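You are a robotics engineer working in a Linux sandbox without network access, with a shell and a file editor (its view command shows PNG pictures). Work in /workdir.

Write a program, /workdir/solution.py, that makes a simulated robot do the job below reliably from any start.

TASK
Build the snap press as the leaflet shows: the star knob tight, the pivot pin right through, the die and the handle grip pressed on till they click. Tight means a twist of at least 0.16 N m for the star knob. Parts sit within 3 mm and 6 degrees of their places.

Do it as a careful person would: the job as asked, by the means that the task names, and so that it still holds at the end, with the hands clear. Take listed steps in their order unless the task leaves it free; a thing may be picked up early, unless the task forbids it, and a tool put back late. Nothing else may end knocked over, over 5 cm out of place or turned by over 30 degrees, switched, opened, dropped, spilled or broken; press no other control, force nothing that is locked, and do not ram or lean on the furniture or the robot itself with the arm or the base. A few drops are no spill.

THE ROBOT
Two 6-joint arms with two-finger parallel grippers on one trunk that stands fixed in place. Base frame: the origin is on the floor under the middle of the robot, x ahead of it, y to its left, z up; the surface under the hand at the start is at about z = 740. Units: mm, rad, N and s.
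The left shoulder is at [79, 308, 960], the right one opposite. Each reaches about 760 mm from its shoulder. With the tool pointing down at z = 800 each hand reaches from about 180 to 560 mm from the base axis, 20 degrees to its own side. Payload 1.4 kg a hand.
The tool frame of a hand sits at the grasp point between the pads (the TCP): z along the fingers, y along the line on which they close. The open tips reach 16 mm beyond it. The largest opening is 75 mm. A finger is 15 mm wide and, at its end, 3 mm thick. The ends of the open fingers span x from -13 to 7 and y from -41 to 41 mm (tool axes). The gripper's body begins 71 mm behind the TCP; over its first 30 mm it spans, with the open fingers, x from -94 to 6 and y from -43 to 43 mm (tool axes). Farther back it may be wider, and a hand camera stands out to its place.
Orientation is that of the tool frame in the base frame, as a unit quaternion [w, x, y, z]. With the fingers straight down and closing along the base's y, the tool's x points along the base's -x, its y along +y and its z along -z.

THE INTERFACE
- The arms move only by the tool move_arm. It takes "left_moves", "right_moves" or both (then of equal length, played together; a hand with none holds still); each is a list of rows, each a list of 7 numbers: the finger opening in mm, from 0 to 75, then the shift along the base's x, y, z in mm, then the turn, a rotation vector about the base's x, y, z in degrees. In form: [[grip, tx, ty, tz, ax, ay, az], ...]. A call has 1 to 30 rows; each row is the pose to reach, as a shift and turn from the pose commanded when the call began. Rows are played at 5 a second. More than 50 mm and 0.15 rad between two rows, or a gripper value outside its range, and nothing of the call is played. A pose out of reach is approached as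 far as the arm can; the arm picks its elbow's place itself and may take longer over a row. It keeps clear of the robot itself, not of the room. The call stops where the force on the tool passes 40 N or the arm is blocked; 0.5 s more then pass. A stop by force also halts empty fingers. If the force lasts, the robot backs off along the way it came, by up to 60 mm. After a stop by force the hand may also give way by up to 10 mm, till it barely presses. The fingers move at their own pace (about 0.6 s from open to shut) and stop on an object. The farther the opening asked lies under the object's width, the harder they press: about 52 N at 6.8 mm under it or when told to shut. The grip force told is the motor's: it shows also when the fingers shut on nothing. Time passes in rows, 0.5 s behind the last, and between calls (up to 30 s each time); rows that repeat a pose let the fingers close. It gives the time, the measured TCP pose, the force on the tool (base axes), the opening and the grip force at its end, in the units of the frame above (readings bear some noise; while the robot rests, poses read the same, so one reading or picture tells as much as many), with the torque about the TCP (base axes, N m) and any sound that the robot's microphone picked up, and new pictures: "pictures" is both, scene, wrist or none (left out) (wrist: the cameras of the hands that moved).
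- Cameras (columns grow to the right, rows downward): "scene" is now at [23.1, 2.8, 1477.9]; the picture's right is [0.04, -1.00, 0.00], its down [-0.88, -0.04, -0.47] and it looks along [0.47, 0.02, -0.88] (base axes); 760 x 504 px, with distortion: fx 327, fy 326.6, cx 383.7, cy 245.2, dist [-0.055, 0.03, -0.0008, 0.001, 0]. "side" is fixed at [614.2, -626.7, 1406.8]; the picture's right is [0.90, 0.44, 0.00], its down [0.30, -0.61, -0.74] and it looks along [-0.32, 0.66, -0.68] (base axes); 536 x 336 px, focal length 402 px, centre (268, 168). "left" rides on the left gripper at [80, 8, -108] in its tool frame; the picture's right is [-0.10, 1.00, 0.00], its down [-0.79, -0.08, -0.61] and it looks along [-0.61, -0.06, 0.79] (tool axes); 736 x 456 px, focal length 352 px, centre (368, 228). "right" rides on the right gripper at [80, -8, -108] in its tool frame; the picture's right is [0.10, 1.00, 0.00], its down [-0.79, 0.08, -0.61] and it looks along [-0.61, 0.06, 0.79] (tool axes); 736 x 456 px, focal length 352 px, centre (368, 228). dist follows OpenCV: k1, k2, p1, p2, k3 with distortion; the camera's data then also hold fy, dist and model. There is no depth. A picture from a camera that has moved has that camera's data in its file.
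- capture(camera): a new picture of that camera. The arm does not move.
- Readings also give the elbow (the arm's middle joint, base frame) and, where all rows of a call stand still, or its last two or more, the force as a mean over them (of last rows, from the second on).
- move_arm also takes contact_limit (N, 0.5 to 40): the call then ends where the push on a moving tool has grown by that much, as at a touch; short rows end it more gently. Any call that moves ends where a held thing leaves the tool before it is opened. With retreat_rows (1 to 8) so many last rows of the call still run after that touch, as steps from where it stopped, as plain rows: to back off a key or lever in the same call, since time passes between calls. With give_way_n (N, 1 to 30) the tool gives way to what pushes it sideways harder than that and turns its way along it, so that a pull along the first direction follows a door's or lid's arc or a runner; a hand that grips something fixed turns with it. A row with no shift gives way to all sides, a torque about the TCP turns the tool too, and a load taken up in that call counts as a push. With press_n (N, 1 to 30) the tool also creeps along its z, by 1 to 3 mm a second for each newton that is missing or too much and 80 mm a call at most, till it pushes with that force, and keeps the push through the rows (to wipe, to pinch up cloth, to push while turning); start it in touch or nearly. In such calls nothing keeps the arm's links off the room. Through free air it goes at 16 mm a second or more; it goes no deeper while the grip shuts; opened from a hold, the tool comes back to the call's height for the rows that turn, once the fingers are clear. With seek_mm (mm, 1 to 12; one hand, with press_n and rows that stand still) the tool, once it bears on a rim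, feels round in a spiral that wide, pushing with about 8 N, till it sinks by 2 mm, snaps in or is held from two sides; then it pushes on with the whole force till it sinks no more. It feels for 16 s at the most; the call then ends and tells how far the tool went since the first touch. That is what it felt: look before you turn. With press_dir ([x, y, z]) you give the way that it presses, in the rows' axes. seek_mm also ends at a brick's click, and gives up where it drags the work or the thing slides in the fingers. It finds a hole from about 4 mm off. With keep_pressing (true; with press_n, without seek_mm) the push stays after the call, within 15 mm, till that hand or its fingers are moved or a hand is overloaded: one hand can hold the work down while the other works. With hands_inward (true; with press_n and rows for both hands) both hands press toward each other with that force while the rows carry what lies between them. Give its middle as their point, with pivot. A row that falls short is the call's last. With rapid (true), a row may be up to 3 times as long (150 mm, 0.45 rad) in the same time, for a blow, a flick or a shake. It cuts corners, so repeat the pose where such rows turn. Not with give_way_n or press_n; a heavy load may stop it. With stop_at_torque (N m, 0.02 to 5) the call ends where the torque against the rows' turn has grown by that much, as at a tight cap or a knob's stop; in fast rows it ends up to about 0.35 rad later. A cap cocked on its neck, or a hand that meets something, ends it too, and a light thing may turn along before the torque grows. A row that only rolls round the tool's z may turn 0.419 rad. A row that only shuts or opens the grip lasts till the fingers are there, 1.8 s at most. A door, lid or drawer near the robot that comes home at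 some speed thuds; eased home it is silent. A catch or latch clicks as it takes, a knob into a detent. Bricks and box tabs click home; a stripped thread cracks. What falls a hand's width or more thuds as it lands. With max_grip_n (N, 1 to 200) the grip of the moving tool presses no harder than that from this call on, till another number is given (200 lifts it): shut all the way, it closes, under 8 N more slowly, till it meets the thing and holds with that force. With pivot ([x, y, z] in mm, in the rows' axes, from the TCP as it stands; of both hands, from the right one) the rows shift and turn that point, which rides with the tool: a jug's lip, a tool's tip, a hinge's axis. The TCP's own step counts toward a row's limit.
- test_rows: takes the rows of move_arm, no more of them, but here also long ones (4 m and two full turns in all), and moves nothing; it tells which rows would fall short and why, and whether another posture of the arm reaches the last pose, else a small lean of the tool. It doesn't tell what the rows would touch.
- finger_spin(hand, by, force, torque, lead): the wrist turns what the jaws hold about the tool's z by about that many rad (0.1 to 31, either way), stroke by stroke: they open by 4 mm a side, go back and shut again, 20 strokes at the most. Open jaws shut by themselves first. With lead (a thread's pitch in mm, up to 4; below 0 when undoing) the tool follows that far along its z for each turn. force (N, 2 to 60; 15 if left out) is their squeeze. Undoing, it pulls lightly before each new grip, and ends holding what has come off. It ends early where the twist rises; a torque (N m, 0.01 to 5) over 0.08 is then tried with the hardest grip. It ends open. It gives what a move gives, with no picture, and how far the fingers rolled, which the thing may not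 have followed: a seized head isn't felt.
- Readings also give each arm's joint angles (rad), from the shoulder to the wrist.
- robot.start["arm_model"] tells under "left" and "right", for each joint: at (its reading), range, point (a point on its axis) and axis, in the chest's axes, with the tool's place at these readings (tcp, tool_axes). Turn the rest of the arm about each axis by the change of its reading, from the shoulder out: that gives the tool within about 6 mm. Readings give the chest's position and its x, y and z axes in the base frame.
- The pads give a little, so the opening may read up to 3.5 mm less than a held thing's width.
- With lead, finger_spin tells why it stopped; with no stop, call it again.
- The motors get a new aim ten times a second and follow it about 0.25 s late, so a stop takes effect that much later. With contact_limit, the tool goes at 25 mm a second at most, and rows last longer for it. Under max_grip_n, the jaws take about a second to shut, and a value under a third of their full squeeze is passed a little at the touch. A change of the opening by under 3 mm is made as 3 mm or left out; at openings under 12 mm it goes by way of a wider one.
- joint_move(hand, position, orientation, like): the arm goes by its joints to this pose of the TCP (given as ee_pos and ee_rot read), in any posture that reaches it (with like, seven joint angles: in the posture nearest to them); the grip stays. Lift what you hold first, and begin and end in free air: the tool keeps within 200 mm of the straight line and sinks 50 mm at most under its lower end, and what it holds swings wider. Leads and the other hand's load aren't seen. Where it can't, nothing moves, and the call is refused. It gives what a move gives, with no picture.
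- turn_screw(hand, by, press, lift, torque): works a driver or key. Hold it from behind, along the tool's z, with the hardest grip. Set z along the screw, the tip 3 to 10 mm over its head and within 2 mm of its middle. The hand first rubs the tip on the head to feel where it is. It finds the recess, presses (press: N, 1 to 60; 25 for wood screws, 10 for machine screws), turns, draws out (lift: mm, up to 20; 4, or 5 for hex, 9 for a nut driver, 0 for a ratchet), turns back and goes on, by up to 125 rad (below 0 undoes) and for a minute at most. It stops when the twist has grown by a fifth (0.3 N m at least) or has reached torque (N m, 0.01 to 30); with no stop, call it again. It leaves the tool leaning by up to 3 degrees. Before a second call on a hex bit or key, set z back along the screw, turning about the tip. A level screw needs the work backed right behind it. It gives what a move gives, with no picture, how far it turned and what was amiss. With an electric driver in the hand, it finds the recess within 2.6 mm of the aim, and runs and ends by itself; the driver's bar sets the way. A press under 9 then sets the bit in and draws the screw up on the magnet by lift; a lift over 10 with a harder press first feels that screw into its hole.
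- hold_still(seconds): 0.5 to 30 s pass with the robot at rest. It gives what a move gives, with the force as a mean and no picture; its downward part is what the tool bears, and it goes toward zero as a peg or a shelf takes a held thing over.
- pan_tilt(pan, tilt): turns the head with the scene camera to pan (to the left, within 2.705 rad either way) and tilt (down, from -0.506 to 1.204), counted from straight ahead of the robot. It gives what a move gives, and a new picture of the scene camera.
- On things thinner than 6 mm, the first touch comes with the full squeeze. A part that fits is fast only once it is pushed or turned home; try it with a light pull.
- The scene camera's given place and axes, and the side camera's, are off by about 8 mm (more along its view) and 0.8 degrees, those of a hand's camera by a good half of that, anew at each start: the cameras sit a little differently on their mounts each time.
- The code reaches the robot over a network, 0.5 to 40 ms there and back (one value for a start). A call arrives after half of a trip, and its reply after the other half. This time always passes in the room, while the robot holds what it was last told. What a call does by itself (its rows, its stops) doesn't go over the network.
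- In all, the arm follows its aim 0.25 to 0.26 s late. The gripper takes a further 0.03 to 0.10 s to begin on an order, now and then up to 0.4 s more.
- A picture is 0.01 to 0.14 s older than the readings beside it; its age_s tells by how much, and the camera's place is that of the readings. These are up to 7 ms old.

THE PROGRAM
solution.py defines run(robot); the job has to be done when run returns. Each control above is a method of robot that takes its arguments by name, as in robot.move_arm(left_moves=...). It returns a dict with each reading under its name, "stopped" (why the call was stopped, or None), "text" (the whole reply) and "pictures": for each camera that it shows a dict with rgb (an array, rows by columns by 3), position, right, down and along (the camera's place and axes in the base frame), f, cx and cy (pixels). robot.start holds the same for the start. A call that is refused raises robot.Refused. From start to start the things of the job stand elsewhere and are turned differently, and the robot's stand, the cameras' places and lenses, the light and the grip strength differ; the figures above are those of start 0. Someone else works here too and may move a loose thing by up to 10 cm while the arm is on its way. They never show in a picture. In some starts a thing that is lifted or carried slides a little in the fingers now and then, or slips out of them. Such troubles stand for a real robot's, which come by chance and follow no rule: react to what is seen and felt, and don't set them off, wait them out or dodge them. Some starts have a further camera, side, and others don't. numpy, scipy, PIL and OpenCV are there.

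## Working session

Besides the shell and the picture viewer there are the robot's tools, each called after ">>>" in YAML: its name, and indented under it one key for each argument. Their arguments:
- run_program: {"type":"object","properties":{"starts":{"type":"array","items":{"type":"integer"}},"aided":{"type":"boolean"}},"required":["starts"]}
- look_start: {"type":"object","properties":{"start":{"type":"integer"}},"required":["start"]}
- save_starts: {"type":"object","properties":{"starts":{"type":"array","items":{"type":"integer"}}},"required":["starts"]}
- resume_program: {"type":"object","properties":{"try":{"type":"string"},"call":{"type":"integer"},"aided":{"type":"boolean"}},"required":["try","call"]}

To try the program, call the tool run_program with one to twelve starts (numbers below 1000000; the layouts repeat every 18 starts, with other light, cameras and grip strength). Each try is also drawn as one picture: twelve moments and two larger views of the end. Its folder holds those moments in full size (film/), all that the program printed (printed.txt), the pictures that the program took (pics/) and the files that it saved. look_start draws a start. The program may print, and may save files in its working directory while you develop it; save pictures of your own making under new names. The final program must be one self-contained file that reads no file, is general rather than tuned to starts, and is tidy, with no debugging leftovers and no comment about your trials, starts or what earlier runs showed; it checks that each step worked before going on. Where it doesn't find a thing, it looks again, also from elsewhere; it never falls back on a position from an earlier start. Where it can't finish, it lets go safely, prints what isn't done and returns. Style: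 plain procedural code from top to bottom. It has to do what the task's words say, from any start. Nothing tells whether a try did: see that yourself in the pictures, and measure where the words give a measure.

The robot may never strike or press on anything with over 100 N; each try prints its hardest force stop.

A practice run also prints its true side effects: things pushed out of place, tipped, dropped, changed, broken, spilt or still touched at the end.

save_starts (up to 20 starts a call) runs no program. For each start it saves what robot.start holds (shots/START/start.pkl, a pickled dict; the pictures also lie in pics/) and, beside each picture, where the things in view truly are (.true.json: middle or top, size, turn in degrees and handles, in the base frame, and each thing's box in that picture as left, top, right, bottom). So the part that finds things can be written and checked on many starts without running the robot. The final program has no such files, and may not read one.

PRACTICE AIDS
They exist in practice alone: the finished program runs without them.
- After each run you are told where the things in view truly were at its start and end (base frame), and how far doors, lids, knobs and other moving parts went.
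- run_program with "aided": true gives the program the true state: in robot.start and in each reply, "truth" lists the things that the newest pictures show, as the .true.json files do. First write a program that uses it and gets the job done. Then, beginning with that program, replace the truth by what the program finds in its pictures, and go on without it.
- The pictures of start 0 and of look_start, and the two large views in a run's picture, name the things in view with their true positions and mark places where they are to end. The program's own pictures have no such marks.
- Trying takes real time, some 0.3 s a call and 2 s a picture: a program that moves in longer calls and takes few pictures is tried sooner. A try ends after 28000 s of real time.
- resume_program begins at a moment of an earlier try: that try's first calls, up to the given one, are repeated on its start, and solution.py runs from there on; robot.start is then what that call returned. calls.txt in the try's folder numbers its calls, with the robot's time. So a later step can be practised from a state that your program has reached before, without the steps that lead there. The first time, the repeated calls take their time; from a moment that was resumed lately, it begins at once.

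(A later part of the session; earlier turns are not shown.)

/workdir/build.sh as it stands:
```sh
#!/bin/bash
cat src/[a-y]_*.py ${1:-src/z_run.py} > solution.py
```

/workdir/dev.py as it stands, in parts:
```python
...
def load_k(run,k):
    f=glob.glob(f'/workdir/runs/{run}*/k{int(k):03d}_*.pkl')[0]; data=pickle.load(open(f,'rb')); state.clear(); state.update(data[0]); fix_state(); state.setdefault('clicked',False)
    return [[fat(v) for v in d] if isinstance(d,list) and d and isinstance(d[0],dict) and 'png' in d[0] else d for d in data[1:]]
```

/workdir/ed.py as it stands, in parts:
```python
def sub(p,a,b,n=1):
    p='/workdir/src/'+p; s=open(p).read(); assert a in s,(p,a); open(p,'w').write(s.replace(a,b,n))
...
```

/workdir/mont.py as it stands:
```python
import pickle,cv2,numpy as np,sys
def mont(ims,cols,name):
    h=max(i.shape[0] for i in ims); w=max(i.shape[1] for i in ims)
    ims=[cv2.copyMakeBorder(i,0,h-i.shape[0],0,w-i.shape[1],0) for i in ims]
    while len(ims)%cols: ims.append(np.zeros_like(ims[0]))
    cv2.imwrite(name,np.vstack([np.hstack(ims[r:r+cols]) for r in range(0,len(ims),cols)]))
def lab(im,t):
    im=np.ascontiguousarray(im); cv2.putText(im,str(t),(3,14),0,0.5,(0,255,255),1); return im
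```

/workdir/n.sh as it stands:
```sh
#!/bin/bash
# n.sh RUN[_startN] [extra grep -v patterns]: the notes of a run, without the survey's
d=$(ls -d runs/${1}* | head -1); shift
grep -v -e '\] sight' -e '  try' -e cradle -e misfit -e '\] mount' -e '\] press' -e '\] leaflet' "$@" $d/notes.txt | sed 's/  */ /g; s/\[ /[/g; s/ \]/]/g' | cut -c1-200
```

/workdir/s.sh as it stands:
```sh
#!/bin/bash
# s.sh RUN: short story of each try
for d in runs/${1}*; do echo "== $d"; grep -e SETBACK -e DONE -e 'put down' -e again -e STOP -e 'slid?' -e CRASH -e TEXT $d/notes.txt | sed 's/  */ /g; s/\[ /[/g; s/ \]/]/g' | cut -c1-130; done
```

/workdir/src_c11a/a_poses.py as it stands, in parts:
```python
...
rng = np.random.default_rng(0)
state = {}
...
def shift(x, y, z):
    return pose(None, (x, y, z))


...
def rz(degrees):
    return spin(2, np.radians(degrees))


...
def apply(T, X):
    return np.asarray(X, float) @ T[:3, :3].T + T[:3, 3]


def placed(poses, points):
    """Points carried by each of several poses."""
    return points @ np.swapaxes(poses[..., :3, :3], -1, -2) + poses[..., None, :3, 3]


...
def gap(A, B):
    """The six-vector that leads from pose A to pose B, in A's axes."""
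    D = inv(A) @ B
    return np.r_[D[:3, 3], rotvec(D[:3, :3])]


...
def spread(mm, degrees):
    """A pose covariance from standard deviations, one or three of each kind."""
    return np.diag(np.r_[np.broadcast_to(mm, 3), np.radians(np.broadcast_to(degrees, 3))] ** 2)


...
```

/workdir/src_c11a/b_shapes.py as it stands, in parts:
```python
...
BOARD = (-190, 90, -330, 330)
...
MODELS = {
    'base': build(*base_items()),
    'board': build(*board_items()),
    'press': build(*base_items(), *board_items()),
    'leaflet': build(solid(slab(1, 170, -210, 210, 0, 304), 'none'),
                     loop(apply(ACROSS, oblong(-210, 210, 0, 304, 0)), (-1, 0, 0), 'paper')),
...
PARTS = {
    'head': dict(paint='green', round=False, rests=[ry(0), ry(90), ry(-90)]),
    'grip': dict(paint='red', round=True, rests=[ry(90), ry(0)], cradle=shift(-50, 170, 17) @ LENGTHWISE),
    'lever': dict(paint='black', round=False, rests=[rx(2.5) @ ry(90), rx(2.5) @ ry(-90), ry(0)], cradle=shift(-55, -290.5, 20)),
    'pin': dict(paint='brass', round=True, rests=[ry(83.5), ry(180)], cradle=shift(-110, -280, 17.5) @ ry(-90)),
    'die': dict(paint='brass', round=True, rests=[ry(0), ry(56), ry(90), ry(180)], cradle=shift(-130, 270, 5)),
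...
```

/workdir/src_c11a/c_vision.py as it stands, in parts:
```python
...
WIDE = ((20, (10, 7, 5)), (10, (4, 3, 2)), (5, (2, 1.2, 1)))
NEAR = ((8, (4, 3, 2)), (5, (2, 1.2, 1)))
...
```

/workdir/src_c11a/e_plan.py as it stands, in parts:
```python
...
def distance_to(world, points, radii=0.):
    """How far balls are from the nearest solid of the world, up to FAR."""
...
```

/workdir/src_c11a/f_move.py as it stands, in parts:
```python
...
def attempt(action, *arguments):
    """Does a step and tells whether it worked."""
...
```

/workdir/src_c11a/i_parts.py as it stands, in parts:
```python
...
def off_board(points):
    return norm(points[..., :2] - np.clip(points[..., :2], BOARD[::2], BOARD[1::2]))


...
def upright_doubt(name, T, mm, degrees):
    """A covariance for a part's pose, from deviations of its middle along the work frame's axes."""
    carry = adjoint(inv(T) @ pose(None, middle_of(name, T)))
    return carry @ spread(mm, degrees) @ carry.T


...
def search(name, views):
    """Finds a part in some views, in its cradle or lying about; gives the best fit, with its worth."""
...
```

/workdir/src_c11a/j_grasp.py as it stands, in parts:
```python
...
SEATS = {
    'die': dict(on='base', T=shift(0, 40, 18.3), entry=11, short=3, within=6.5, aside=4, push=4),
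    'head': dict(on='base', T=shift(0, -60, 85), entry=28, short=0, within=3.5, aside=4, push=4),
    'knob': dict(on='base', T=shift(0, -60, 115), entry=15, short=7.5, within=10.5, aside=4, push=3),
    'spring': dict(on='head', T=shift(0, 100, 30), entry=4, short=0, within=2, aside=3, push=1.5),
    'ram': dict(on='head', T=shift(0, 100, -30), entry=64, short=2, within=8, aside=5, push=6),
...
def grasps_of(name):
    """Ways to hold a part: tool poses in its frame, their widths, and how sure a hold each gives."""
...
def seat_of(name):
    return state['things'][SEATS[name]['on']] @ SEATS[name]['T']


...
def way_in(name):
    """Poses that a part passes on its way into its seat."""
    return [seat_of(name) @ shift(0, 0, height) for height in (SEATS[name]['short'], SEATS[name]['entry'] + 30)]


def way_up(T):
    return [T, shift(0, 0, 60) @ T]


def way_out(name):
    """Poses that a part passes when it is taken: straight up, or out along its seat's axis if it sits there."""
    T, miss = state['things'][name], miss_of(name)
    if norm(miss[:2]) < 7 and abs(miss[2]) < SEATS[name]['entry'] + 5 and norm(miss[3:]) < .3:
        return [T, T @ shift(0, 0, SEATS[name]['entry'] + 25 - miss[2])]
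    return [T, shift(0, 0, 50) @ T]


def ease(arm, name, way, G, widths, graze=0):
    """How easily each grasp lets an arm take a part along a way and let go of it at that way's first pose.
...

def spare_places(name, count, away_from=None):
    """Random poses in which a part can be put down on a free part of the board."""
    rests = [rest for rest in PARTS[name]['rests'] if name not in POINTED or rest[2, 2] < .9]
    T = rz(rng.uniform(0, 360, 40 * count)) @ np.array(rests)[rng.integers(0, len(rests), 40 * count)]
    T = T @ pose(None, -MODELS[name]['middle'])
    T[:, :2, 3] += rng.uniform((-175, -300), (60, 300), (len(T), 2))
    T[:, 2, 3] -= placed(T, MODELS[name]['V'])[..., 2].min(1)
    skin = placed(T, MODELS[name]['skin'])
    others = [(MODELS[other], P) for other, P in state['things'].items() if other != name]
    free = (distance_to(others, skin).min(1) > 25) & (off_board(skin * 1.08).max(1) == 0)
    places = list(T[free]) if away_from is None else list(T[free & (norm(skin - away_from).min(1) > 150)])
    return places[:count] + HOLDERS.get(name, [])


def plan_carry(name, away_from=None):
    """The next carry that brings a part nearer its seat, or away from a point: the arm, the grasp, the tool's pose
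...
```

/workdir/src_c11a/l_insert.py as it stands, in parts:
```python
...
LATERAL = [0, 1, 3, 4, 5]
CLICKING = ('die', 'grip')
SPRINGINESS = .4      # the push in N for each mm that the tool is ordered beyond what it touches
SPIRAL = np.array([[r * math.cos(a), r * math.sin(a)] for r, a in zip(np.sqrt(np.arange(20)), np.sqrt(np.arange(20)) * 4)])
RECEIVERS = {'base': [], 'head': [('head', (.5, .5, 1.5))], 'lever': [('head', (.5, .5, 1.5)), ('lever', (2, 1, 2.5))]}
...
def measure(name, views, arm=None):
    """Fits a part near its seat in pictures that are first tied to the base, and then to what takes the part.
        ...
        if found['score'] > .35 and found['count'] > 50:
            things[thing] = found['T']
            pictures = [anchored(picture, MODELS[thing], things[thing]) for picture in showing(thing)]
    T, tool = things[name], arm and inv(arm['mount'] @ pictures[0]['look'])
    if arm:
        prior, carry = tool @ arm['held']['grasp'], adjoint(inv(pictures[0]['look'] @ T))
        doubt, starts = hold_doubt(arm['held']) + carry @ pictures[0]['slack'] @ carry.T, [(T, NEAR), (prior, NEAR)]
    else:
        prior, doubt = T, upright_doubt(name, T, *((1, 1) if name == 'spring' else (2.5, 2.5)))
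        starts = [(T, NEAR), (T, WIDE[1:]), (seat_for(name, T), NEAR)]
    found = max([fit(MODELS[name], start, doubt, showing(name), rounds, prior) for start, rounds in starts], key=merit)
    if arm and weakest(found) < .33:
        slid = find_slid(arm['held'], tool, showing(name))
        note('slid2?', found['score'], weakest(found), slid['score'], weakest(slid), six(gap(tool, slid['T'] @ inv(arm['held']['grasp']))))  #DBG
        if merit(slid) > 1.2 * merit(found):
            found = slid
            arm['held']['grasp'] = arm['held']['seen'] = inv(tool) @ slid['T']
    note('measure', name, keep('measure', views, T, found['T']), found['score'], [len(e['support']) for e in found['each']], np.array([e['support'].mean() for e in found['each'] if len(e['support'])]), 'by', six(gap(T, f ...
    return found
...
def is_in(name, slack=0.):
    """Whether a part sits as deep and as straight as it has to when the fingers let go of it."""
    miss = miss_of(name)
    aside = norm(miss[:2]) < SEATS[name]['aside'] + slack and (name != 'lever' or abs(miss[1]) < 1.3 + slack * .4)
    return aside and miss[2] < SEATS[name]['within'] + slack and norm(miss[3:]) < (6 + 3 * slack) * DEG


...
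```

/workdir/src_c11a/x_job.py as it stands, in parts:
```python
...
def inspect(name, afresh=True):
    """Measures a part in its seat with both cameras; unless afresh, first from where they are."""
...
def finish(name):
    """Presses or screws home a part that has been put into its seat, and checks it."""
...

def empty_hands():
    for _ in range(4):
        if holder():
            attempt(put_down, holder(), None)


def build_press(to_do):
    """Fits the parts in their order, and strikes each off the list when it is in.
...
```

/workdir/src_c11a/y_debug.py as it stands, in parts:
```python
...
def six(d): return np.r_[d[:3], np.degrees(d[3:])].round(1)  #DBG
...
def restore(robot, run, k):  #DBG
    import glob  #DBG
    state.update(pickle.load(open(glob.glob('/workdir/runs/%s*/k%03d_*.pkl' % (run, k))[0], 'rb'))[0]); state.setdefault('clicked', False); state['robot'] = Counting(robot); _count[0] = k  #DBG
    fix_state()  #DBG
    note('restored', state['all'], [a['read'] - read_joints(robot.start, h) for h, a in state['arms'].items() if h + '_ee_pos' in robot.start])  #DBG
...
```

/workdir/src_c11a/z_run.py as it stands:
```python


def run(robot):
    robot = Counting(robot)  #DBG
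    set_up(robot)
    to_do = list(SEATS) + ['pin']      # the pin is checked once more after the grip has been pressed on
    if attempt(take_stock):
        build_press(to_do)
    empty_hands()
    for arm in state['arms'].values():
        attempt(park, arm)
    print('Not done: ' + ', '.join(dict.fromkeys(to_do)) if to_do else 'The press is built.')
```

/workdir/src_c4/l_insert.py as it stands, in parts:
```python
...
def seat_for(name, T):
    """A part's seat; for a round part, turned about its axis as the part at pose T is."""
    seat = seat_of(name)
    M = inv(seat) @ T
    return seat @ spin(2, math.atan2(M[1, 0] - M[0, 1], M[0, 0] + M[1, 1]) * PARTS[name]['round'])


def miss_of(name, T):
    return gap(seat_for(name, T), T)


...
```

```bash
cd /workdir && cat > t50.py <<'E'
from dev import *
import dev,time
np.set_printoptions(precision=2,suppress=True,linewidth=200)
load_k('047_start110',93); name='lever'
G,widths,sure=grasps_of(name)
arms=list(state['arms'].values())
def options(way,graze=0): return np.array([ease(a,name,way,G,widths,graze)[0] for a in arms])
start=options(way_out(name),3); goal=options(way_in(name))
z=G[:,:3,2]; roll=np.degrees(np.arctan2(z[:,0],-z[:,2]))
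edges=[shift(BOARD[0],y,0)@rz(90) for y in (-200,-100,0,100,200)]+[shift(x,330*s,0)@rz(90-90*s) for s in (-1,1) for x in (-100,0,60)]
for E in edges:
    res=[]
    for rest in PARTS[name]['rests']:
        T=E@shift(0,-79,0)@rest; T[2,3]-=apply(T,MODELS[name]['V'])[:,2].min()
        th=options(way_up(T)); res.append(th); ok=th.max(0)>0
        print(T[:3,3],T[2,:3],(th>0).sum(1),(th*start).max(1),(th*goal).max(1),'roll',np.percentile(roll[ok],[0,100]) if ok.any() else None)
    print('   flat->up',[(res[k]*res[2]*sure).max() for k in (0,1)])
E
python3 t50.py
```

```text
[-111.   -200.      6.29] [-1.    0.04  0.  ] [37 22] [0. 0.] [0.25 0.  ] roll [ 50. 130.]
[-111.   -200.      6.29] [1.   0.04 0.  ] [37 23] [0.3 0.5] [0. 0.] roll [-150.  -70.]
[-111. -200.   12.] [0. 0. 1.] [65 59] [0. 0.] [0.58 0.  ] roll [-50.  10.]
   flat->up [np.float64(0.0), np.float64(0.0)]
[-111.   -100.      6.29] [-1.    0.04  0.  ] [18 11] [0. 0.] [0. 0.] roll [ 90. 130.]
[-111.   -100.      6.29] [1.   0.04 0.  ] [21 11] [0.02 0.23] [0. 0.] roll [-90. -70.]
[-111. -100.   12.] [0. 0. 1.] [38 29] [0. 0.] [0.45 0.  ] roll [-30.  30.]
   flat->up [np.float64(0.0), np.float64(0.0)]
[-111.     -0.      6.29] [-1.    0.04  0.  ] [10 12] [0. 0.] [0. 0.] roll [ 90. 130.]
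[-111.     -0.      6.29] [1.   0.04 0.  ] [ 9 10] [0.02 0.07] [0. 0.] roll [-90. -50.]
[-111.   -0.   12.] [0. 0. 1.] [21 29] [0. 0.] [0.29 0.  ] roll [-10.  70.]
   flat->up [np.float64(0.0), np.float64(0.0)]
[-111.    100.      6.29] [-1.    0.04  0.  ] [11 16] [0. 0.] [0. 0.] roll [ 90. 150.]
[-111.    100.      6.29] [1.   0.04 0.  ] [11 11] [0.02 0.  ] [0. 0.] roll [-90. -30.]
[-111.  100.   12.] [0. 0. 1.] [28 15] [0. 0.] [0.29 0.  ] roll [-0. 50.]
   flat->up [np.float64(0.0), np.float64(0.0)]
[-111.    200.      6.29] [-1.    0.04  0.  ] [15  4] [0. 0.] [0. 0.] roll [ 90. 150.]
[-111.    200.      6.29] [1.   0.04 0.  ] [17  7] [0.02 0.  ] [0. 0.] roll [-90. -30.]
[-111.  200.   12.] [0. 0. 1.] [44  9] [0. 0.] [0.29 0.  ] roll [-0. 50.]
   flat->up [np.float64(0.0), np.float64(0.0)]
[-100.   -251.      6.29] [-1.    0.04  0.  ] [ 14 123] [0. 0.] [0.05 0.74] roll [ 50. 110.]
[-100.   -251.      6.29] [1.   0.04 0.  ] [ 17 140] [0.   0.46] [0. 0.] roll [-130.  -70.]
[-100. -251.   12.] [0. 0. 1.] [ 24 134] [0. 0.] [0. 0.] roll [-50.  30.]
   flat->up [np.float64(0.0), np.float64(0.0)]
[   0.   -251.      6.29] [-1.    0.04  0.  ] [  3 151] [0. 0.] [0.   0.87] roll [30. 90.]
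[   0.   -251.      6.29] [1.   0.04 0.  ] [  4 181] [0.   0.96] [0. 0.] roll [-150.  -90.]
[   0. -251.   12.] [0. 0. 1.] [  9 234] [0. 0.] [0. 0.] roll [-50.  10.]
   flat->up [np.float64(0.0), np.float64(0.0)]
[  60.   -251.      6.29] [-1.    0.04  0.  ] [  1 137] [0. 0.] [0.   0.69] roll [30. 90.]
[  60.   -251.      6.29] [1.   0.04 0.  ] [  0 157] [0.   0.89] [0. 0.] roll [-150.  -90.]
[  60. -251.   12.] [0. 0. 1.] [  3 170] [0. 0.] [0. 0.] roll [-50.   0.]
   flat->up [np.float64(0.0), np.float64(0.0)]
[-100.    251.      6.29] [-1.    0.04  0.  ] [133   0] [0. 0.] [0.61 0.  ] roll [ 70. 150.]
[-100.    251.      6.29] [1.   0.04 0.  ] [142   0] [0.08 0.  ] [0. 0.] roll [-110.  -30.]
[-100.  251.   12.] [0. 0. 1.] [160   0] [0. 0.] [1. 0.] roll [-30.  50.]
   flat->up [np.float64(0.0), np.float64(0.0)]
[  0.   251.     6.29] [-1.    0.04  0.  ] [137   0] [0. 0.] [0. 0.] roll [ 70. 150.]
[  0.   251.     6.29] [1.   0.04 0.  ] [143   0] [0.17 0.  ] [0. 0.] roll [-110.  -30.]
[  0. 251.  12.] [0. 0. 1.] [220   0] [0. 0.] [1. 0.] roll [-10.  70.]
   flat->up [np.float64(0.0), np.float64(0.0)]
[ 60.   251.     6.29] [-1.    0.04  0.  ] [114   0] [0. 0.] [0. 0.] roll [ 90. 150.]
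[ 60.   251.     6.29] [1.   0.04 0.  ] [116   0] [0.18 0.  ] [0. 0.] roll [-90. -30.]
[ 60. 251.  12.] [0. 0. 1.] [178   0] [0. 0.] [1. 0.] roll [-0. 70.]
   flat->up [np.float64(0.0), np.float64(0.0)]
```

```bash
cd /workdir && python3 - <<'E'
from ed import sub
sub('j_grasp.py','''    T[:, 2, 3] -= placed(T, MODELS[name]['V'])[..., 2].min(1)
    skin = placed(T, MODELS[name]['skin'])
    others = [(MODELS[other], P) for other, P in state['things'].items() if other != name]
    free = (distance_to(others, skin).min(1) > 25) & (off_board(skin * 1.08).max(1) == 0)
''','''    free = off_board(placed(T, MODELS[name]['skin']) * 1.08).max(1) == 0
    if name == 'lever':
        T[::3], free[::3] = overhanging(len(T[::3])), True
    T[:, 2, 3] -= placed(T, MODELS[name]['V'])[..., 2].min(1)
    skin = placed(T, MODELS[name]['skin'])
    free &= distance_to([(MODELS[other], P) for other, P in state['things'].items() if other != name], skin).min(1) > 25
''')
sub('j_grasp.py','''def spare_places(''','''def overhanging(count):
    """Random poses of the lever with its shaft beyond the board's edge, where tilted fingers can roll it over."""
    near = [shift(BOARD[0], y, 0) @ rz(90) for y in range(-260, 261, 40)]
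    ends = [shift(x, BOARD[k], 0) @ rz(180 * (k == 2)) for x in range(-140, 41, 15) for k in (2, 3)]
    return rng.choice(near + ends, count) @ rz(rng.uniform(-25, 25, count)) @ shift(0, -81, 0) @ rng.choice(PARTS['lever']['rests'], count)


def spare_places(''')
E
cat > t51.py <<'E'
from dev import *
import dev,time,sys
np.set_printoptions(precision=2,suppress=True,linewidth=200)
run,k=sys.argv[1:3]; name='lever'
for rep in range(int(sys.argv[3])):
    load_k(run,k)
    if rep or len(sys.argv)>4:
        state['things'][name]=[T for T in spare_places(name,60) if T[2,0]>.9 and off_board(apply(T,[0,120,0]))==0][0]
    for step_ in range(6):
        t=time.time()
        try: arm,G,w,T,place=plan_carry(name)
        except Setback as e: print(e); break
        print('    ->',None if place is None else (place[:3,3],place[2,:3]),round(time.time()-t),flush=True)
        if place is None: break
        state['things'][name]=place
    print()
E
timeout 560 python3 t51.py 047_start110 93 4
```

```text
plan lever left [-109.    140.58    6.29] score 0.0 start 0.15 goal 0.0 sure 0.61 w 24.0 lean 26.21 best [0.48 1.  ] [1. 1.]
    -> (array([-109.  ,  140.58,    6.29]), array([1.  , 0.04, 0.  ])) 20
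plan lever left [-114.48 -150.71   12.  ] score 0.01 start 0.08 goal 0.0 sure 0.28 w 10.9 lean 60.4 best [1.   0.38] [1. 1.]
    -> (array([-114.48, -150.71,   12.  ]), array([0., 0., 1.])) 2
plan lever left direct score 0.84 start 1.0 goal 0.96 sure 0.87 w 11.4 lean 54.58 best [1. 1.] [1. 1.]
    -> None 0

plan lever right [-109.7    49.39    6.29] score 0.0 start 0.27 goal 0.0 sure 0.87 w 24.0 lean 4.23 best [1.   0.53] [1. 1.]
    -> (array([-109.7 ,   49.39,    6.29]), array([1.  , 0.04, 0.  ])) 19
plan lever right [  38.9  -249.01   12.  ] score 0.03 start 0.38 goal 0.0 sure 0.25 w 10.9 lean 41.28 best [0.66 0.66] [1. 1.]
    -> (array([  38.9 , -249.01,   12.  ]), array([0., 0., 1.])) 18
plan lever right [-113.93  -72.17   12.  ] score 0.29 start 1.0 goal 0.0 sure 0.94 w 11.4 lean 33.43 best [0.27 1.  ] [1. 1.]
    -> (array([-113.93,  -72.17,   12.  ]), array([0., 0., 1.])) 3
plan lever left direct score 0.84 start 1.0 goal 0.96 sure 0.87 w 11.4 lean 54.58 best [1. 1.] [1. 1.]
    -> None 0

plan lever left [-110.29   74.43    6.29] score 0.0 start 0.18 goal 0.0 sure 0.61 w 24.0 lean 25.84 best [0.54 1.  ] [1. 1.]
    -> (array([-110.29,   74.43,    6.29]), array([1.  , 0.04, 0.  ])) 21
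plan lever left [-110.15 -166.41   12.  ] score 0.01 start 0.2 goal 0.0 sure 0.25 w 10.9 lean 41.28 best [0.68 0.11] [1. 1.]
    -> (array([-110.15, -166.41,   12.  ]), array([0., 0., 1.])) 3
plan lever left direct score 0.84 start 1.0 goal 0.96 sure 0.87 w 11.4 lean 54.58 best [1. 1.] [1. 1.]
    -> None 0

plan lever left [-112.44  203.36    6.29] score 0.0 start 0.22 goal 0.0 sure 0.72 w 24.0 lean 15.75 best [1.   0.68] [1. 1.]
    -> (array([-112.44,  203.36,    6.29]), array([1.  , 0.04, 0.  ])) 21
plan lever left [-109.02 -218.33   12.  ] score 0.0 start 0.06 goal 0.0 sure 0.46 w 10.9 lean 59.98 best [1.   0.06] [1. 1.]
    -> (array([-109.02, -218.33,   12.  ]), array([0., 0., 1.])) 3
plan lever left direct score 0.72 start 0.86 goal 0.96 sure 0.87 w 11.4 lean 54.58 best [1. 1.] [1. 1.]
    -> None 0
```

```bash
cd /workdir && python3 - <<'E'
from ed import sub
sub('l_insert.py','''    else:
        prior, doubt = T, upright_doubt(name, T, *((1, 1) if name == 'spring' else (2.5, 2.5)))
''','''    elif name in GUIDED and is_in(name, 1):
        prior, doubt = seat_for(name, T) @ shift(0, 0, miss_of(name)[2]), spread((.5, .5, 3), .8)
        starts = [(prior, NEAR), (prior, WIDE[1:]), (seat_for(name, T), NEAR)]
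    else:
        prior, doubt = T, upright_doubt(name, T, *((1, 1) if name == 'spring' else (2.5, 2.5)))
''')
sub('l_insert.py','''CLICKING = ('die', 'grip')
''','''CLICKING = ('die', 'grip')
GUIDED = ('ram', 'pin')      # parts that their bore keeps in line
''')
sub('x_job.py','''def empty_hands():''','''def check_pin():
    """Makes sure that the pin has not crept out."""
    state['things']['pin'] = seat_of('pin')
    inspect('pin')
    finish('pin')


def empty_hands():''')
sub('z_run.py','''    to_do = list(SEATS) + ['pin']      # the pin is checked once more after the grip has been pressed on
    if attempt(take_stock):
        build_press(to_do)
''','''    to_do = list(SEATS)
    if attempt(take_stock):
        build_press(to_do)
    if not to_do and not any(attempt(check_pin) for _ in range(3)):
        to_do.append('pin')
''')
E
cat > t52.py <<'E'
from dev import *
import dev,io,contextlib,sys
np.set_printoptions(precision=1,suppress=True,linewidth=200)
import re
for d in sorted(glob.glob('runs/04[5-7]*')):
    L=open(d+'/notes.txt').read().split('\n')
    for i,l in enumerate(L):
        m=re.search(r'measure (pin|ram) k(\d+)',l)
        if not m: continue
        name=m.group(1); views,T0,T1=load_k(d[5:],m.group(2))
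        if any(a['held'] for a in state['arms'].values()): continue
        state['things'][name]=T0; dev.keep=lambda *a:''
        with contextlib.redirect_stdout(io.StringIO()):
            inn=is_in(name,1); f=measure(name,views)
        old=re.search(r'@\d+ ([\d.]+)',l).group(1)
        print(d[5:],name,m.group(2),inn,'old',old,six(gap(seat_for(name,T1),T1)),'new %.2f'%f['score'],six(gap(seat_for(name,f['T']),f['T'])),flush=True)
E
python3 t52.py
cat > body.py <<'E'
def run(robot):
    restore(robot,'047_start110',93)
    to_do=['lever']
    build_press(to_do); print(to_do)
E
./build.sh body.py
```

```text
045_start103 ram 125 True old 0.7 [ 0.9  0.6  0.4  0.2 -0.6 -0. ] new 0.69 [0.  0.2 0.3 0.  0.  0. ]
045_start103 pin 161 True old 0.55 [ 1.7 -0.1  9.4 -0.7  0.3 -0. ] new 0.59 [ 0.4  0.1 10.2 -0.3  0.7 -0. ]
045_start103 pin 162 True old 0.56 [ 0.2  0.9  1.   0.9  0.2 -0. ] new 0.57 [ 0.1  0.1  1.1 -0.   0.2  0. ]
045_start103 pin 231 True old 0.46 [ 0.8  0.4  1.5  0.4 -0.  -0. ] new 0.46 [ 0.3  0.   1.5 -0.1  0.4  0. ]
045_start103 pin 232 True old 0.41 [ 1.2 -1.3  0.7 -1.8  0.   0. ] new 0.41 [ 0.6 -0.2  0.7 -0.2  0.8  0. ]
045_start105 ram 081 True old 0.76 [ 1.4 -0.3  0.3 -0.1 -0.2 -0. ] new 0.73 [ 0.1 -0.2  0.4 -0.   0.   0. ]
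045_start105 pin 115 True old 0.62 [ 0.7  0.9 11.1  2.9 -1.4  0. ] new 0.56 [-0.1 -0.4 11.1  1.  -0.2 -0. ]
045_start105 pin 116 True old 0.52 [ 0.4 -1.3  0.9 -0.9  0.4 -0. ] new 0.52 [ 0.3 -0.3  0.8  0.4  0.5 -0. ]
045_start105 pin 138 True old 0.45 [-0.   0.   0.9  1.1  0.1  0. ] new 0.45 [-0.  -0.1  0.8  0.8  0.1  0. ]
045_start106 ram 087 True old 0.56 [-0.9  0.3  0.1  0.3 -0.4  0. ] new 0.54 [-0.1  0.2  0.5  0.3 -0.2  0. ]
045_start106 pin 113 True old 0.47 [-1.4  0.8 11.5  2.3  1.  -0. ] new 0.45 [-0.2 -0.2 11.6  0.9 -0.4 -0. ]
045_start106 pin 114 True old 0.53 [ 0.1  0.   0.5  0.2 -0.9 -0. ] new 0.52 [-0.2 -0.   0.6  0.1 -0.5 -0. ]
045_start106 pin 135 True old 0.43 [ 0.6 -0.2  0.9 -0.1 -1.8 -0. ] new 0.44 [-0.2 -0.1  0.7  0.  -0.6  0. ]
045_start117 ram 076 True old 0.67 [ 0.3 -0.5  0.4 -0.5 -0.4  0. ] new 0.67 [ 0.  -0.2  0.4 -0.3 -0.2  0. ]
045_start117 pin 112 True old 0.49 [-0.9 -0.4 11.6 -2.2  1.9  0. ] new 0.49 [ 0.   0.3 11.9 -0.9  0.2  0. ]
045_start117 pin 113 True old 0.51 [ 0.   0.7  0.7  0.7  0.5 -0. ] new 0.52 [ 0.1  0.1  0.8 -0.   0.3  0. ]
045_start117 pin 135 True old 0.68 [-0.4 -0.4  1.  -1.2  0.1 -0. ] new 0.67 [-0.1  0.1  0.9 -0.4 -0.2  0. ]
046_start114 ram 077 True old 0.74 [-0.5  0.5  0.4  0.5  0.3 -0. ] new 0.72 [ 0.  -0.   0.5  0.1 -0.  -0. ]
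046_start114 pin 109 True old 0.53 [ 1.1 -0.1 11.7 -0.7  0.  -0. ] new 0.56 [ 0.3  0.2 11.7 -0.4  0.7 -0. ]
046_start114 pin 110 True old 0.49 [-0.3  0.3  0.6  0.4  0.8 -0. ] new 0.48 [0.  0.1 0.6 0.1 0.4 0. ]
046_start114 pin 135 True old 0.62 [-0.6  0.9  0.9  0.5  1.4  0. ] new 0.62 [ 0.1  0.2  0.9 -0.4  0.4  0. ]
046_start120 ram 083 True old 0.75 [-1.  -0.7  0.1 -0.8  1.6  0. ] new 0.72 [ 0.1 -0.1  0.2 -0.3  0.2 -0. ]
046_start120 pin 111 True old 0.69 [-0.3  0.7 14.2 -0.2 -0.9 -0. ] new 0.68 [-0.2  0.3 14.  -0.6 -0.6 -0. ]
046_start120 pin 112 True old 0.5 [ 0.1  0.   0.3 -0.4  0.8  0. ] new 0.49 [ 0.2  0.1  0.4 -0.2  0.5 -0. ]
046_start120 pin 165 True old 0.47 [ 0.4 -0.4  1.  -1.   0.7 -0. ] new 0.46 [ 0.3  0.1  1.2 -0.3  0.7  0. ]
046_start124 ram 086 True old 0.77 [-0.7  0.6  0.1  0.2  0.4  0. ] new 0.75 [-0.2  0.4  0.2  0.   0.1  0. ]
046_start124 pin 124 True old 0.46 [ 0.  -0.  11.1 -1.1  1.3 -0. ] new 0.45 [ 0.2  0.2 11.2 -0.6  0.6  0. ]
046_start124 pin 125 True old 0.58 [ 0.9 -0.5  0.1 -0.6 -0.8  0. ] new 0.57 [ 0.4 -0.2  0.5 -0.4 -0.2 -0. ]
046_start124 pin 146 True old 0.24 [ 0.1 -1.5  1.7 -2.7 -0.2  0. ] new 0.22 [-0.1  0.1  1.6 -0.6 -0.1 -0. ]
046_start124 pin 147 True old 0.49 [-0.1  0.6  1.2 -0.7  0.5 -0. ] new 0.49 [-0.   0.5  1.2 -0.8  0.3 -0. ]
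046_start136 ram 084 True old 0.76 [ 0.4 -2.4  0.4 -1.5 -0.3 -0. ] new 0.75 [-0.  -0.1  0.1  0.2  0.   0. ]
046_start136 pin 114 True old 0.57 [ 0.6  1.  10.1  1.9  1.2 -0. ] new 0.56 [ 0.5 -0.  10.2  0.4  1.   0. ]
046_start136 pin 115 True old 0.52 [ 0.4 -0.5  0.7  0.3  0.1 -0. ] new 0.52 [ 0.2 -0.3  0.7  0.6  0.3  0. ]
046_start136 pin 135 True old 0.41 [-0.7  1.3  0.9  1.   1.8  0. ] new 0.37 [ 0.1  0.3  0.7 -0.4  0.4  0. ]
047_start109 ram 093 True old 0.67 [-0.4  0.1  0.5  0.2  0.2 -0. ] new 0.63 [-0.   0.   0.5  0.2  0.1  0. ]
047_start109 pin 126 True old 0.69 [ 0.4  0.2 13.2  2.   0.6 -0. ] new 0.68 [ 0.1 -0.2 12.9  1.  -0.1 -0. ]
047_start109 pin 127 True old 0.51 [ 5.4  1.3  0.5  1.7 -6.8 -0. ] new 0.49 [ 0.  -0.   0.8 -0.  -0.2  0. ]
047_start109 pin 162 True old 0.4 [ 1.6  3.6  9.4  3.  -2.2  0. ] new 0.36 [-0.1  0.3  8.6 -0.6 -0.1  0. ]
047_start109 pin 163 True old 0.6 [-0.  -0.3 -0.1 -1.6  0.   0. ] new 0.58 [-0.1  0.2  0.4 -0.8  0.2 -0. ]
047_start110 ram 086 True old 0.67 [-0.8  0.3  0.1  0.3  0.5  0. ] new 0.67 [-0.   0.2  0.1  0.2  0.1  0. ]
047_start111 ram 076 True old 0.72 [ 1.4  0.2  0.3 -0.  -0.7  0. ] new 0.71 [ 0.1  0.1  0.3 -0.1  0.2 -0. ]
047_start111 pin 108 True old 0.53 [-4.1  0.5  9.5 -0.4  4.5 -0. ] new 0.53 [ 0.2  0.4  8.3 -1.   0.5  0. ]
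047_start111 pin 109 True old 0.47 [ 0.9  0.5  0.9  0.7 -0.6 -0. ] new 0.50 [0.2 0.  0.9 0.1 0.2 0. ]
047_start111 pin 130 True old 0.58 [-1.8  0.7  1.7  0.3  3.1 -0. ] new 0.52 [-0.   0.2  1.6 -0.3  0.8 -0. ]
047_start111 pin 131 True old 0.57 [-0.2 -0.3  1.  -1.   1.1 -0. ] new 0.55 [ 0.2  0.1  1.  -0.4  0.5  0. ]
047_start112 ram 086 True old 0.62 [-0.  -0.2  0.4 -0.2  0.8  0. ] new 0.63 [ 0.  -0.1  0.6 -0.1  0.2  0. ]
047_start112 pin 114 True old 0.59 [ 0.7  1.6  9.1  3.6 -2.  -0. ] new 0.60 [-0.1 -0.2  9.7  0.6 -0.3 -0. ]
047_start112 pin 115 True old 0.46 [-0.6 -0.1  0.8  0.1  0.2  0. ] new 0.49 [-0.2 -0.1  0.8 -0.  -0.4  0. ]
047_start112 pin 135 True old 0.44 [ 2.2 -0.5  0.8  0.5 -2.8  0. ] new 0.38 [ 0.3 -0.3  0.7  0.6 -0.7 -0. ]
047_start113 ram 095 True old 0.64 [-2.4  0.4  0.3 -0.   2.3 -0. ] new 0.56 [ 0.1  0.  -0.2 -0.2  0.1  0. ]
047_start113 pin 129 True old 0.57 [ 1.4 -0.1 10.6  1.5 -2.2  0. ] new 0.55 [-0.  -0.4 10.6  1.  -0.2  0. ]
047_start113 pin 130 True old 0.58 [-0.7 -0.   1.   0.4  0.2  0. ] new 0.57 [-0.3 -0.1  1.1  0.3 -0.2 -0. ]
047_start113 pin 149 True old 0.5 [0.1 0.6 0.9 1.7 0.7 0. ] new 0.49 [ 0.1 -0.1  0.8  0.7  0.5  0. ]
```

>>> resume_program:
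  try: "047_start110"
  call: 649

```text
start 110: the program ran to its end; ended at 1305 s after 151 calls; force stops 0; side effects: none; picture: runs/048_start110/film.png
truly, at the start (base frame, mm): press head middle [603.0, -182.0, 787.0], turned -103.0 degrees; return spring middle [289.0, 479.0, 750.0], turned 97.0 degrees; press ram middle [568.0, 52.0, 794.0], turned 127.0 degrees; press lever middle [430.0, -137.0, 769.0], turned 73.0 degrees; pivot pin middle [350.0, -180.0, 767.0], turned -90.0 degrees; lower die middle [364.0, 450.0, 752.0], turned -76.0 degrees; star knob middle [406.0, 8.0, 760.0], turned -76.0 degrees; handle grip middle [435.0, 320.0, 766.0], turned 177.0 degrees; snap press work board middle [435.0, 100.0, 759.0], turned -90.0 degrees; snap press base middle [485.0, 102.0, 814.0], turned -90.0 degrees; snap press leaflet middle [714.0, 163.0, 873.0], turned -86.0 degrees
truly, at the end (base frame, mm): press head middle [485.0, 89.0, 877.0], turned -90.0 degrees; return spring middle [485.0, 140.0, 873.0], turned -77.0 degrees; press ram middle [485.0, 140.0, 849.0], turned 146.0 degrees; press lever middle [485.0, 157.0, 906.0], turned 88.0 degrees; pivot pin middle [350.0, -181.0, 767.0], turned -91.0 degrees; lower die middle [486.0, 140.0, 779.0], turned -68.0 degrees; star knob middle [485.0, 40.0, 876.0], turned -92.0 degrees; handle grip middle [435.0, 320.0, 766.0], turned 177.0 degrees; snap press base middle [486.0, 102.0, 814.0], turned -90.0 degrees; snap press work board middle [435.0, 100.0, 759.0], turned -90.0 degrees; snap press leaflet middle [714.0, 163.0, 873.0], turned -86.0 degrees
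truly, parts that move: pink mailer right outer wall turns from 90 (shut) to 0 (open) degrees: -0 at the start, -0 to -0 on the way, -0 at the end; pink mailer right front ear turns from 90 (shut) to 0 (open) degrees: -0 at the start, -0 to -0 on the way, -0 at the end
[]
```

```bash
cd /workdir && ./n.sh 048_start110 -e anchor -e ' feed ' | cut -c1-190 | head -60
```

```text
[502 1] restored 649 [array([-0., 0., 0., 0., -0., 0.]), array([-0., -0., -0., -0., -0., 0.])]
[502 21] plan lever left [-109. 140.58 6.29] score 0.0 start 0.15 goal 0.0 sure 0.61 w 24.0 lean 26.21 best [0.48 1.] [1. 1.]
[504 21] last look lever k094@652 0.51 131 [-0.63 0.04 -0.04]
[508 21] at grasp [-1.7 0.7 -0.6 0. -0.4 0.] [0.8 -0.29 0.] 23.7
[509 21] hold lever k095@658 w 23.5 score 0.5 155 [1.4 -0.2 2.4 0.1 -1.3 0.1] F [5.76 -7.45 -2.6]
[509 21] put down lever [-109. 140.58 6.29] 0.42 0
[510 21] hold lever k096@660 w 23.5 score 0.68 162 [0.8 -0. 0.8 0.2 -4. -0.] F [0.2 0. -1.]
[537 22] eased [2.8 -0.5 -0.4 -0.1 -0.6 0.1] [1.4 0.11 -2.]
[537 22] down [-1.1 -2.5 0.4 0.2 -0.1 -3.3] [1.4 0.11 -2.]
[540 22] lies 0.69 [0.1 -2.3 0.5 0.2 0. 0.4]
[540 25] plan lever left [-116.53 -185.89 12.] score 0.0 start 0.04 goal 0.0 sure 0.28 w 10.9 lean 60.32 best [1. 0.3] [1. 1.]
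[543 25] last look lever k097@695 0.68 120 [-1.36 -0.8 -0.03]
[548 25] at grasp [-0.1 -0.4 0.5 0.1 -0.4 -0.1] [-0.5 0.6 -0.8] 10.2
[549 25] hold lever k098@702 w 10.2 score 0.8 124 [0.1 0. -0.5 0.2 -0.2 0.3] F [0.9 -0.09 -2.8]
[549 25] put down lever [-116.53 -185.89 12.] 1.0 0
[550 26] slid? 0.63 0.65 [-1.3 -0.4 3.5 -2.2 -6.9 0.1]
[550 26] hold lever k099@704 w 10.2 score 0.63 125 [-0.6 -0.4 2.4 -2.4 -6.1 0.3] F [-0.41 1.4 -1.8]
[578 26] eased [0.9 0.4 -0.8 -0. -0.3 0.1] [1.73 -3.49 -3.7]
[578 26] down [5.7 -1.7 9.7 -5.5 -2.3 3.2] [1.73 -3.49 -3.7]
[581 26] TEXT ["left hand out of reach, approached as far as the arm can: row 2 (row 2: the arm would meet the robot's body; short by 8.0 mm and 0.0 rad)"] {}
[581 26] STOP left None ["left hand out of reach, approached as far as the arm can: row 2 (row 2: the arm would meet the robot's body; short by 8.0 mm and 0.0 rad)"] [1.01 -1.19 -0.3] [-1.2 
[581 26] lies 0.58 [1.3 -1.7 -0.1 0.2 0. 1.7]
[581 27] plan lever left direct score 0.76 start 1.0 goal 0.8 sure 0.94 w 11.4 lean 28.55 best [1. 1.] [1. 1.]
[583 27] last look lever k100@739 0.57 155 [-0.83 -0.01 -0.04]
[592 27] at grasp [0.3 0.3 -0.1 -0.1 0.1 0.1] [0.61 -1.09 0.1] 11.7
[593 27] hold lever k101@750 w 11.7 score 0.71 140 [-0.1 -0.1 -0.4 -0.5 1.1 -0.2] F [-1.13 3.89 -2.8]
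[595 28] slid? 0.5 0.51 [2.4 0.2 -0.2 -0.2 1.7 0.1]
[595 28] hold lever k102@753 w 11.7 score 0.5 141 [0.4 -0.1 1.9 -0.7 -0.2 -0.3] F [-1.3 -0.21 -1.3]
[597 29] watch [-147.01 -77.22 19.65] own [-8.58 23.75 134.09] 1232
[601 30] hold lever k103@761 w 11.7 score 0.46 140 [0.3 -0.1 2. -0.5 0.4 -0.2] F [5.7 0.25 -1.3]
[601 30] receiver head 0.59 103 [0. -0. 0. -0.2 -0.1 0.4]
[601 30] measure lever k104@762 0.61 [142, 133] [0.47 0.78] by [-0.2 -1.6 -3.3 0.9 0.9 0.2] seat [1.5 -1. 45.4 0.5 1.4 -0.2] sd [0.82 0.56 0.29]
[603 30] hold lever k105@765 w 11.7 score 0.48 141 [0.4 -0.1 2. -0.6 -0.1 -0.2] F [6.7 0.36 -1.8]
[603 30] receiver head 0.57 116 [-0.3 -0. 0. -0.1 0.2 0.2]
[603 30] measure lever k106@766 0.61 [141, 132] [0.48 0.77] by [0.5 -0.2 -0.3 -0. 0.2 0.] seat [-0.1 -0.6 47.1 0.2 -0.4 0.] sd [0.82 0.57 0.3]
[608 30] hold lever k107@772 w 11.7 score 0.46 141 [0.3 -0.1 2.1 -0.6 -0.2 -0.2] F [2.79 1.22 -2.1]
[608 31] receiver head 0.59 102 [0. -0.1 0. -0.1 -0.1 0.2]
[608 31] measure lever k108@773 0.62 [141, 132] [0.48 0.79] by [0.1 0.9 0.6 0. 0.1 -0.] seat [0.5 1. 35.7 -0. 0.9 -0.1] sd [0.76 0.51 0.29]
[608 31] hold lever k109@774 w 11.7 score 0.47 141 [0.4 -0.1 2.1 -0.6 -0.3 -0.2] F [2.79 1.22 -2.1]
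[610 32] watch [-140.83 91.1 -24.61] own [-143.18 -80.23 16.34] 1178
[610 32] receiver head 0.61 226 [0. 0. 0.1 -0.3 -0.2 0.2]
[610 32] measure lever k110@779 0.68 [142, 132, 125] [0.48 0.78 0.82] by [-1.3 -0.6 0.6 0. -0.3 0.] seat [-0.2 0.1 36.2 0.2 0.6 -0.1] sd [0.37 0.26 0.19]
[624 32] eased [0. -0.3 2.5 -0.1 0.2 -0.1] [-2.51 0.2 -1.69]
[624 32] hold lever k111@794 w 11.7 score 0.41 139 [0. -0.3 2. -0.5 1.1 -0.4] F [-2.5 0.18 -1.7]
[624 32] receiver head 0.56 174 [-0.2 0.2 0. -0.4 -0.3 0.1]
[624 33] measure lever k112@795 0.47 [134, 27] [0.44 0.69] by [0.5 0.4 -0.3 0.1 -0.1 0.7] seat [0.7 -0.2 2.3 0.1 0.1 0.8] sd [0.22 0.36 0.29]
[627 33] receiver head 0.62 156 [-0.1 0.2 0.1 -0.5 -0.2 0.3]
[627 33] measure lever k113@800 0.44 [148, 18] [0.43 0.59] by [-0.5 -0.2 -0.3 -0. -0.5 -0.5] seat [-0.3 1.2 -0.3 0.6 -0.2 0.1] sd [1.2 1.24 0.39]
[627 33] DONE lever k114@800 [-0.3 1.2 -0.3 0.6 -0.2 0.1] False
```

```bash
cd /workdir && ./n.sh 047_start110 -e anchor -e ' feed ' | awk '/strokes/{f=1} /DONE knob/{exit} f' | cut -c1-150; for s in 111 112 113; do ./s.sh 047_start$s | grep -v 'slid?'; ./n.sh 047_start$s | grep -c ' stroke '; ./n.sh 047_start$s | grep -e strokes -e firm | cut -c1-100 | tail -8; done
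```

```text
[189 79] strokes left [18.22 -101.78] 10.0
[195 79] stroke 7.31 0.11 31.4 [-4. 0.2 -2.8 -0.6 0.2 0.7]
[200 79] stroke 6.89 0.08 33.4 [-2.1 -1. -2.4 -0.4 0.3 0.7]
[205 79] stroke 6.48 0.07 32.8 [-2.3 -0.9 -3.4 -0.7 0.5 0.4]
[210 80] stroke 6.06 0.1 32.0 [-2.3 -1. -4. -0.7 0.2 0.7]
[215 80] stroke 5.64 0.07 33.6 [-3.1 -0.6 -4. -0.7 0.5 0.6]
[220 80] stroke 5.23 0.09 31.2 [-1. -0.4 -0.3 -0.2 0. 0.8]
[225 80] stroke 4.81 0.08 33.3 [-4.9 -0.1 -1.6 -0.3 0.3 1.]
[230 80] stroke 4.39 0.07 33.0 [-3.2 -0.8 -1.9 -0.5 0.4 0.7]
[235 80] stroke 3.98 0.09 31.4 [-1.8 -0.2 1. -0. 0.1 0.9]
[240 80] stroke 3.56 0.0 33.4 [-3.8 0.4 0.5 -0.1 0.4 0.9]
[245 80] stroke 3.14 0.1 32.5 [-3.8 -0.7 -0.9 -0.3 0.2 0.7]
[250 80] stroke 2.73 0.1 32.2 [-3.6 -0.5 -2.4 -0.2 0.6 0.8]
[255 81] stroke 2.31 0.07 33.4 [-3.9 -0.4 -1.2 -0.4 0.1 0.9]
[260 81] stroke 1.89 0.07 31.2 [-2.4 0.4 0.7 -0.1 -0.1 0.9]
[265 81] stroke 1.48 0.11 33.3 [-4.7 -0. -2.3 -0.4 0.3 1.1]
[270 81] stroke 1.06 0.02 32.8 [-3. -0.6 -0.8 -0.3 0.3 0.8]
[275 81] stroke 0.64 0.09 31.5 [-2.8 -0.5 -3. -0.2 0.3 0.9]
[280 81] stroke 0.23 0.07 33.4 [-2.5 -0.3 -0.6 -0.1 0.4 0.7]
[285 81] stroke -0.19 0.15 33.0 [-9.7 -0.4 -0.6 -0.2 1.5 1.7]
[290 81] stroke -0.61 0.1 30.4 [-17.7 -0.8 2. -0.3 2.7 2.1]
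[295 81] stroke -1.02 0.04 32.3 [-15.4 -1.2 -0.9 -0.5 2.6 1.7]
[300 81] stroke -1.44 0.07 30.2 [-17.9 -0.6 1.9 -0.4 2.6 2.]
[305 82] firm 15.72 0.28 [-4.1 -0.1 -0.6 0.4 0.3 2.]
[306 82] firm 14.72 0.56 [-3.5 0.3 -0.1 0.3 0.4 3.1]
[306 82] stroke -1.86 0.64 31.0 [-3.5 0.3 -0.1 0.3 0.4 3.1]
[309 82] SETBACK the left arm does not reach far enough k051@400
[311 82] base k052@403 0.84 0.46 0.46 [0.7 0.2 -0. 0. -0. -0.1]
[313 83] watch [2.77 -16.15 146.59] own [-335.76 352.25 219.25] 1744
[316 86] watch [-188.65 -93.98 78.84] own [1.64 -12.61 146.89] 123
[316 87] measure knob k053@412 0.54 [125, 69] [0.5 0.65] by [-1.6 -1.7 -5.3 -1.2 -0.2 -0.3] seat [-1.8 -1.5 2. -1.8 0.1 0.] sd [0.91 0.62 0.62]
[316 87] strokes left [18.22 -101.78] 10.0
[323 88] stroke 2.05 0.13 33.1 [-9. 0.1 -2.6 -0.1 1.6 1.5]
[328 88] stroke 1.63 0.18 32.6 [-15.1 -1. -4.2 -0.5 2.6 2.]
[333 88] stroke 1.22 0.11 33.3 [-3.5 -0.4 -3.5 -0.1 0.4 1.]
[338 88] stroke 0.8 0.16 33.1 [-8.8 -0.5 -2.9 -0.4 1.6 1.6]
[343 88] stroke 0.38 0.11 33.3 [-8.7 -0.7 -3.3 -0.3 1.5 1.4]
[348 88] stroke -0.03 0.14 33.3 [-4.9 -0.6 -3. -0.5 0.7 1.4]
[353 88] stroke -0.45 0.14 32.6 [-15.1 -0.9 -2.7 -0.6 2.6 2.]
[358 88] stroke -0.87 0.11 33.3 [-8.8 -0.8 -3.4 -0.4 1.5 1.4]
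[363 89] stroke -1.28 0.13 32.6 [-15.3 -0.9 -3. -0.5 2.5 1.6]
[368 89] firm 15.72 0.24 [-4.2 -0.6 0. 0.2 0. 2.2]
[369 89] firm 14.72 0.41 [-4.6 -0.6 -0.2 0.3 0.3 3.2]
[370 89] firm 13.72 0.58 [-4.5 -0.6 -0.3 0.4 0.3 4.1]
[370 89] stroke -1.7 0.66 31.0 [-4.5 -0.6 -0.3 0.4 0.3 4.1]
[376 89] watch [-51.57 119.86 70.46] own [-102.37 -25.36 136.71] 1711
[378 90] watch [-77.1 -87.33 115.52] own [-51.05 121.46 68.83] 776
[378 90] measure knob k054@479 0.49 [115, 123] [0.46 0.54] by [-0.4 -0.2 0.9 0.1 1. 0.3] seat [-0.4 -0.2 0.9 0.1 1. 0.] sd [0.43 0.61 0.7]
== runs/047_start111
[14 7] TEXT ['left hand out of reach, approached as far as the arm can: row 4 (row 4: joint 4 at its end (1 is at the shoulder); s
[14 7] STOP left None ['left hand out of reach, approached as far as the arm can: row 4 (row 4: joint 4 at its end (1 is at the sh
[91 60] TEXT ['heard: snap'] {}
[98 62] DONE die k015@146 [0.2 -0.3 0. 0.7 0.9 0.] True
[151 67] DONE head k030@217 [-0.4 0. -0.1 -1.1 -0.2 -0.3] False
[165 75] put down knob [-131.36 -61.07 15.65] 1.0 0
[458 88] DONE knob k047@549 [-0.3 -0.5 0.8 -0.2 -0.1 0.] False
[510 99] DONE spring k062@619 [0.4 0.3 -1.4 0.7 -0.4 -0.] False
[558 110] DONE ram k077@685 [1.4 0.2 0.3 -0. -0.7 0.] False
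[637 125] DONE lever k096@788 [-0.4 -0.7 -0.6 -0.7 -0.5 -0.3] False
[700 136] DONE pin k110@872 [0.9 0.5 0.9 0.7 -0.6 0.] False
[771 146] TEXT ['heard: snap'] {}
[783 149] DONE grip k129@979 [0.3 -1.4 -2. 1.3 1. -0.] True
[808 166] DONE pin k132@1013 [-0.2 -0.3 1. -1. 1.1 -0.] True
40
[247 81] strokes right [19.13 -40.87] 10.0
[448 86] firm 16.63 0.25 [0.1 -0. -0.3 0.1 -0.1 2.1]
[449 86] firm 15.63 0.34 [0.1 -0.1 -0.6 0.1 -0. 3.]
[450 86] firm 14.63 0.57 [-0.3 0.4 -1.2 0. 0.1 3.8]
== runs/047_start112
[96 64] TEXT ['heard: snap'] {}
[103 66] DONE die k017@153 [-0.2 0.4 -0.1 2.1 0.6 -0.] True
[165 72] DONE head k038@239 [0.1 -0.3 0.8 -1.1 -0.1 -0.1] False
[207 80] SETBACK no free way for the left arm k053@299
[506 86] DONE knob k055@603 [-0.1 -0.4 0.5 0.5 -0.8 0.] False
[558 96] DONE spring k070@673 [2.2 0.8 -1.7 -0.3 -0.9 0.] False
[613 105] DONE ram k087@748 [-0. -0.2 0.4 -0.2 0.8 0.] False
[655 112] DONE lever k100@806 [-0.2 -0.2 -0.1 -0.8 -0.5 -0.1] False
[723 123] DONE pin k116@897 [-0.6 -0.1 0.8 0.1 0.2 0.] False
[723 132] SETBACK no free way for the right arm k117@897
[791 137] TEXT ['heard: snap'] {}
[804 139] DONE grip k134@1000 [1.9 -2.4 -0.4 1.9 1.3 -0.] True
[808 142] DONE pin k136@1008 [2.2 -0.5 0.8 0.5 -2.8 -0.] True
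57
[207 78] strokes right [110.34 70.34] 15.0
[495 84] firm 107.84 0.45 [0.7 0.1 1. -0.5 0.1 2.2]
[496 84] firm 106.84 0.44 [0.5 -0.1 0.8 -0.4 0.1 3.]
[497 84] firm 105.84 0.63 [0.6 0. 0.7 -0.4 0.1 4.]
== runs/047_start113
[113 60] TEXT ['heard: snap'] {}
[120 62] DONE die k023@178 [0. 0.7 0.1 3.3 -0. -0.] True
[160 69] DONE head k038@236 [0.6 0.6 0.9 -0.9 -0.1 0.1] False
[551 82] DONE knob k060@658 [0.1 -1.4 0.6 -0.7 0.4 0.] False
[617 93] DONE spring k081@748 [1.2 -0.2 -0.8 -1.3 2.7 0.] False
[668 103] DONE ram k096@817 [-2.4 0.4 0.3 -0. 2.3 0.] False
[735 112] DONE lever k115@908 [-0.2 1.1 -0.3 -0.5 -0.7 -0.4] False
[799 123] DONE pin k131@995 [-0.7 -0. 1. 0.4 0.2 0.] False
[875 133] TEXT ['heard: snap'] {}
[885 135] DONE grip k148@1103 [-0.3 1.5 -1.8 -0.8 -0.9 -0.] True
[890 137] DONE pin k150@1112 [0.1 0.5 0.8 1.7 0.6 0.] True
59
[241 76] strokes right [89.24 49.24] 55.0
[537 80] firm 86.74 0.06 [2.6 -0.5 9. -0.9 -1.6 1.4]
[538 80] firm 84.24 0.05 [1.9 -0. 8.5 -0.6 -1.7 1.9]
[539 80] firm 81.74 0.05 [1.1 -0.2 8.8 -0.5 -1.6 1.5]
[540 80] firm 79.24 -0.12 [0.3 -0.3 8.6 -0.5 -1.4 1.5]
[541 80] firm 76.74 0.4 [0.1 -0.2 8.5 -0.5 -1.7 2.1]
[542 80] firm 75.74 0.37 [-0.1 -0.3 8.4 -0.6 -1.8 2.6]
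[543 80] firm 74.74 0.66 [-0.3 -0.4 8.6 -0.6 -1.8 2.9]
```

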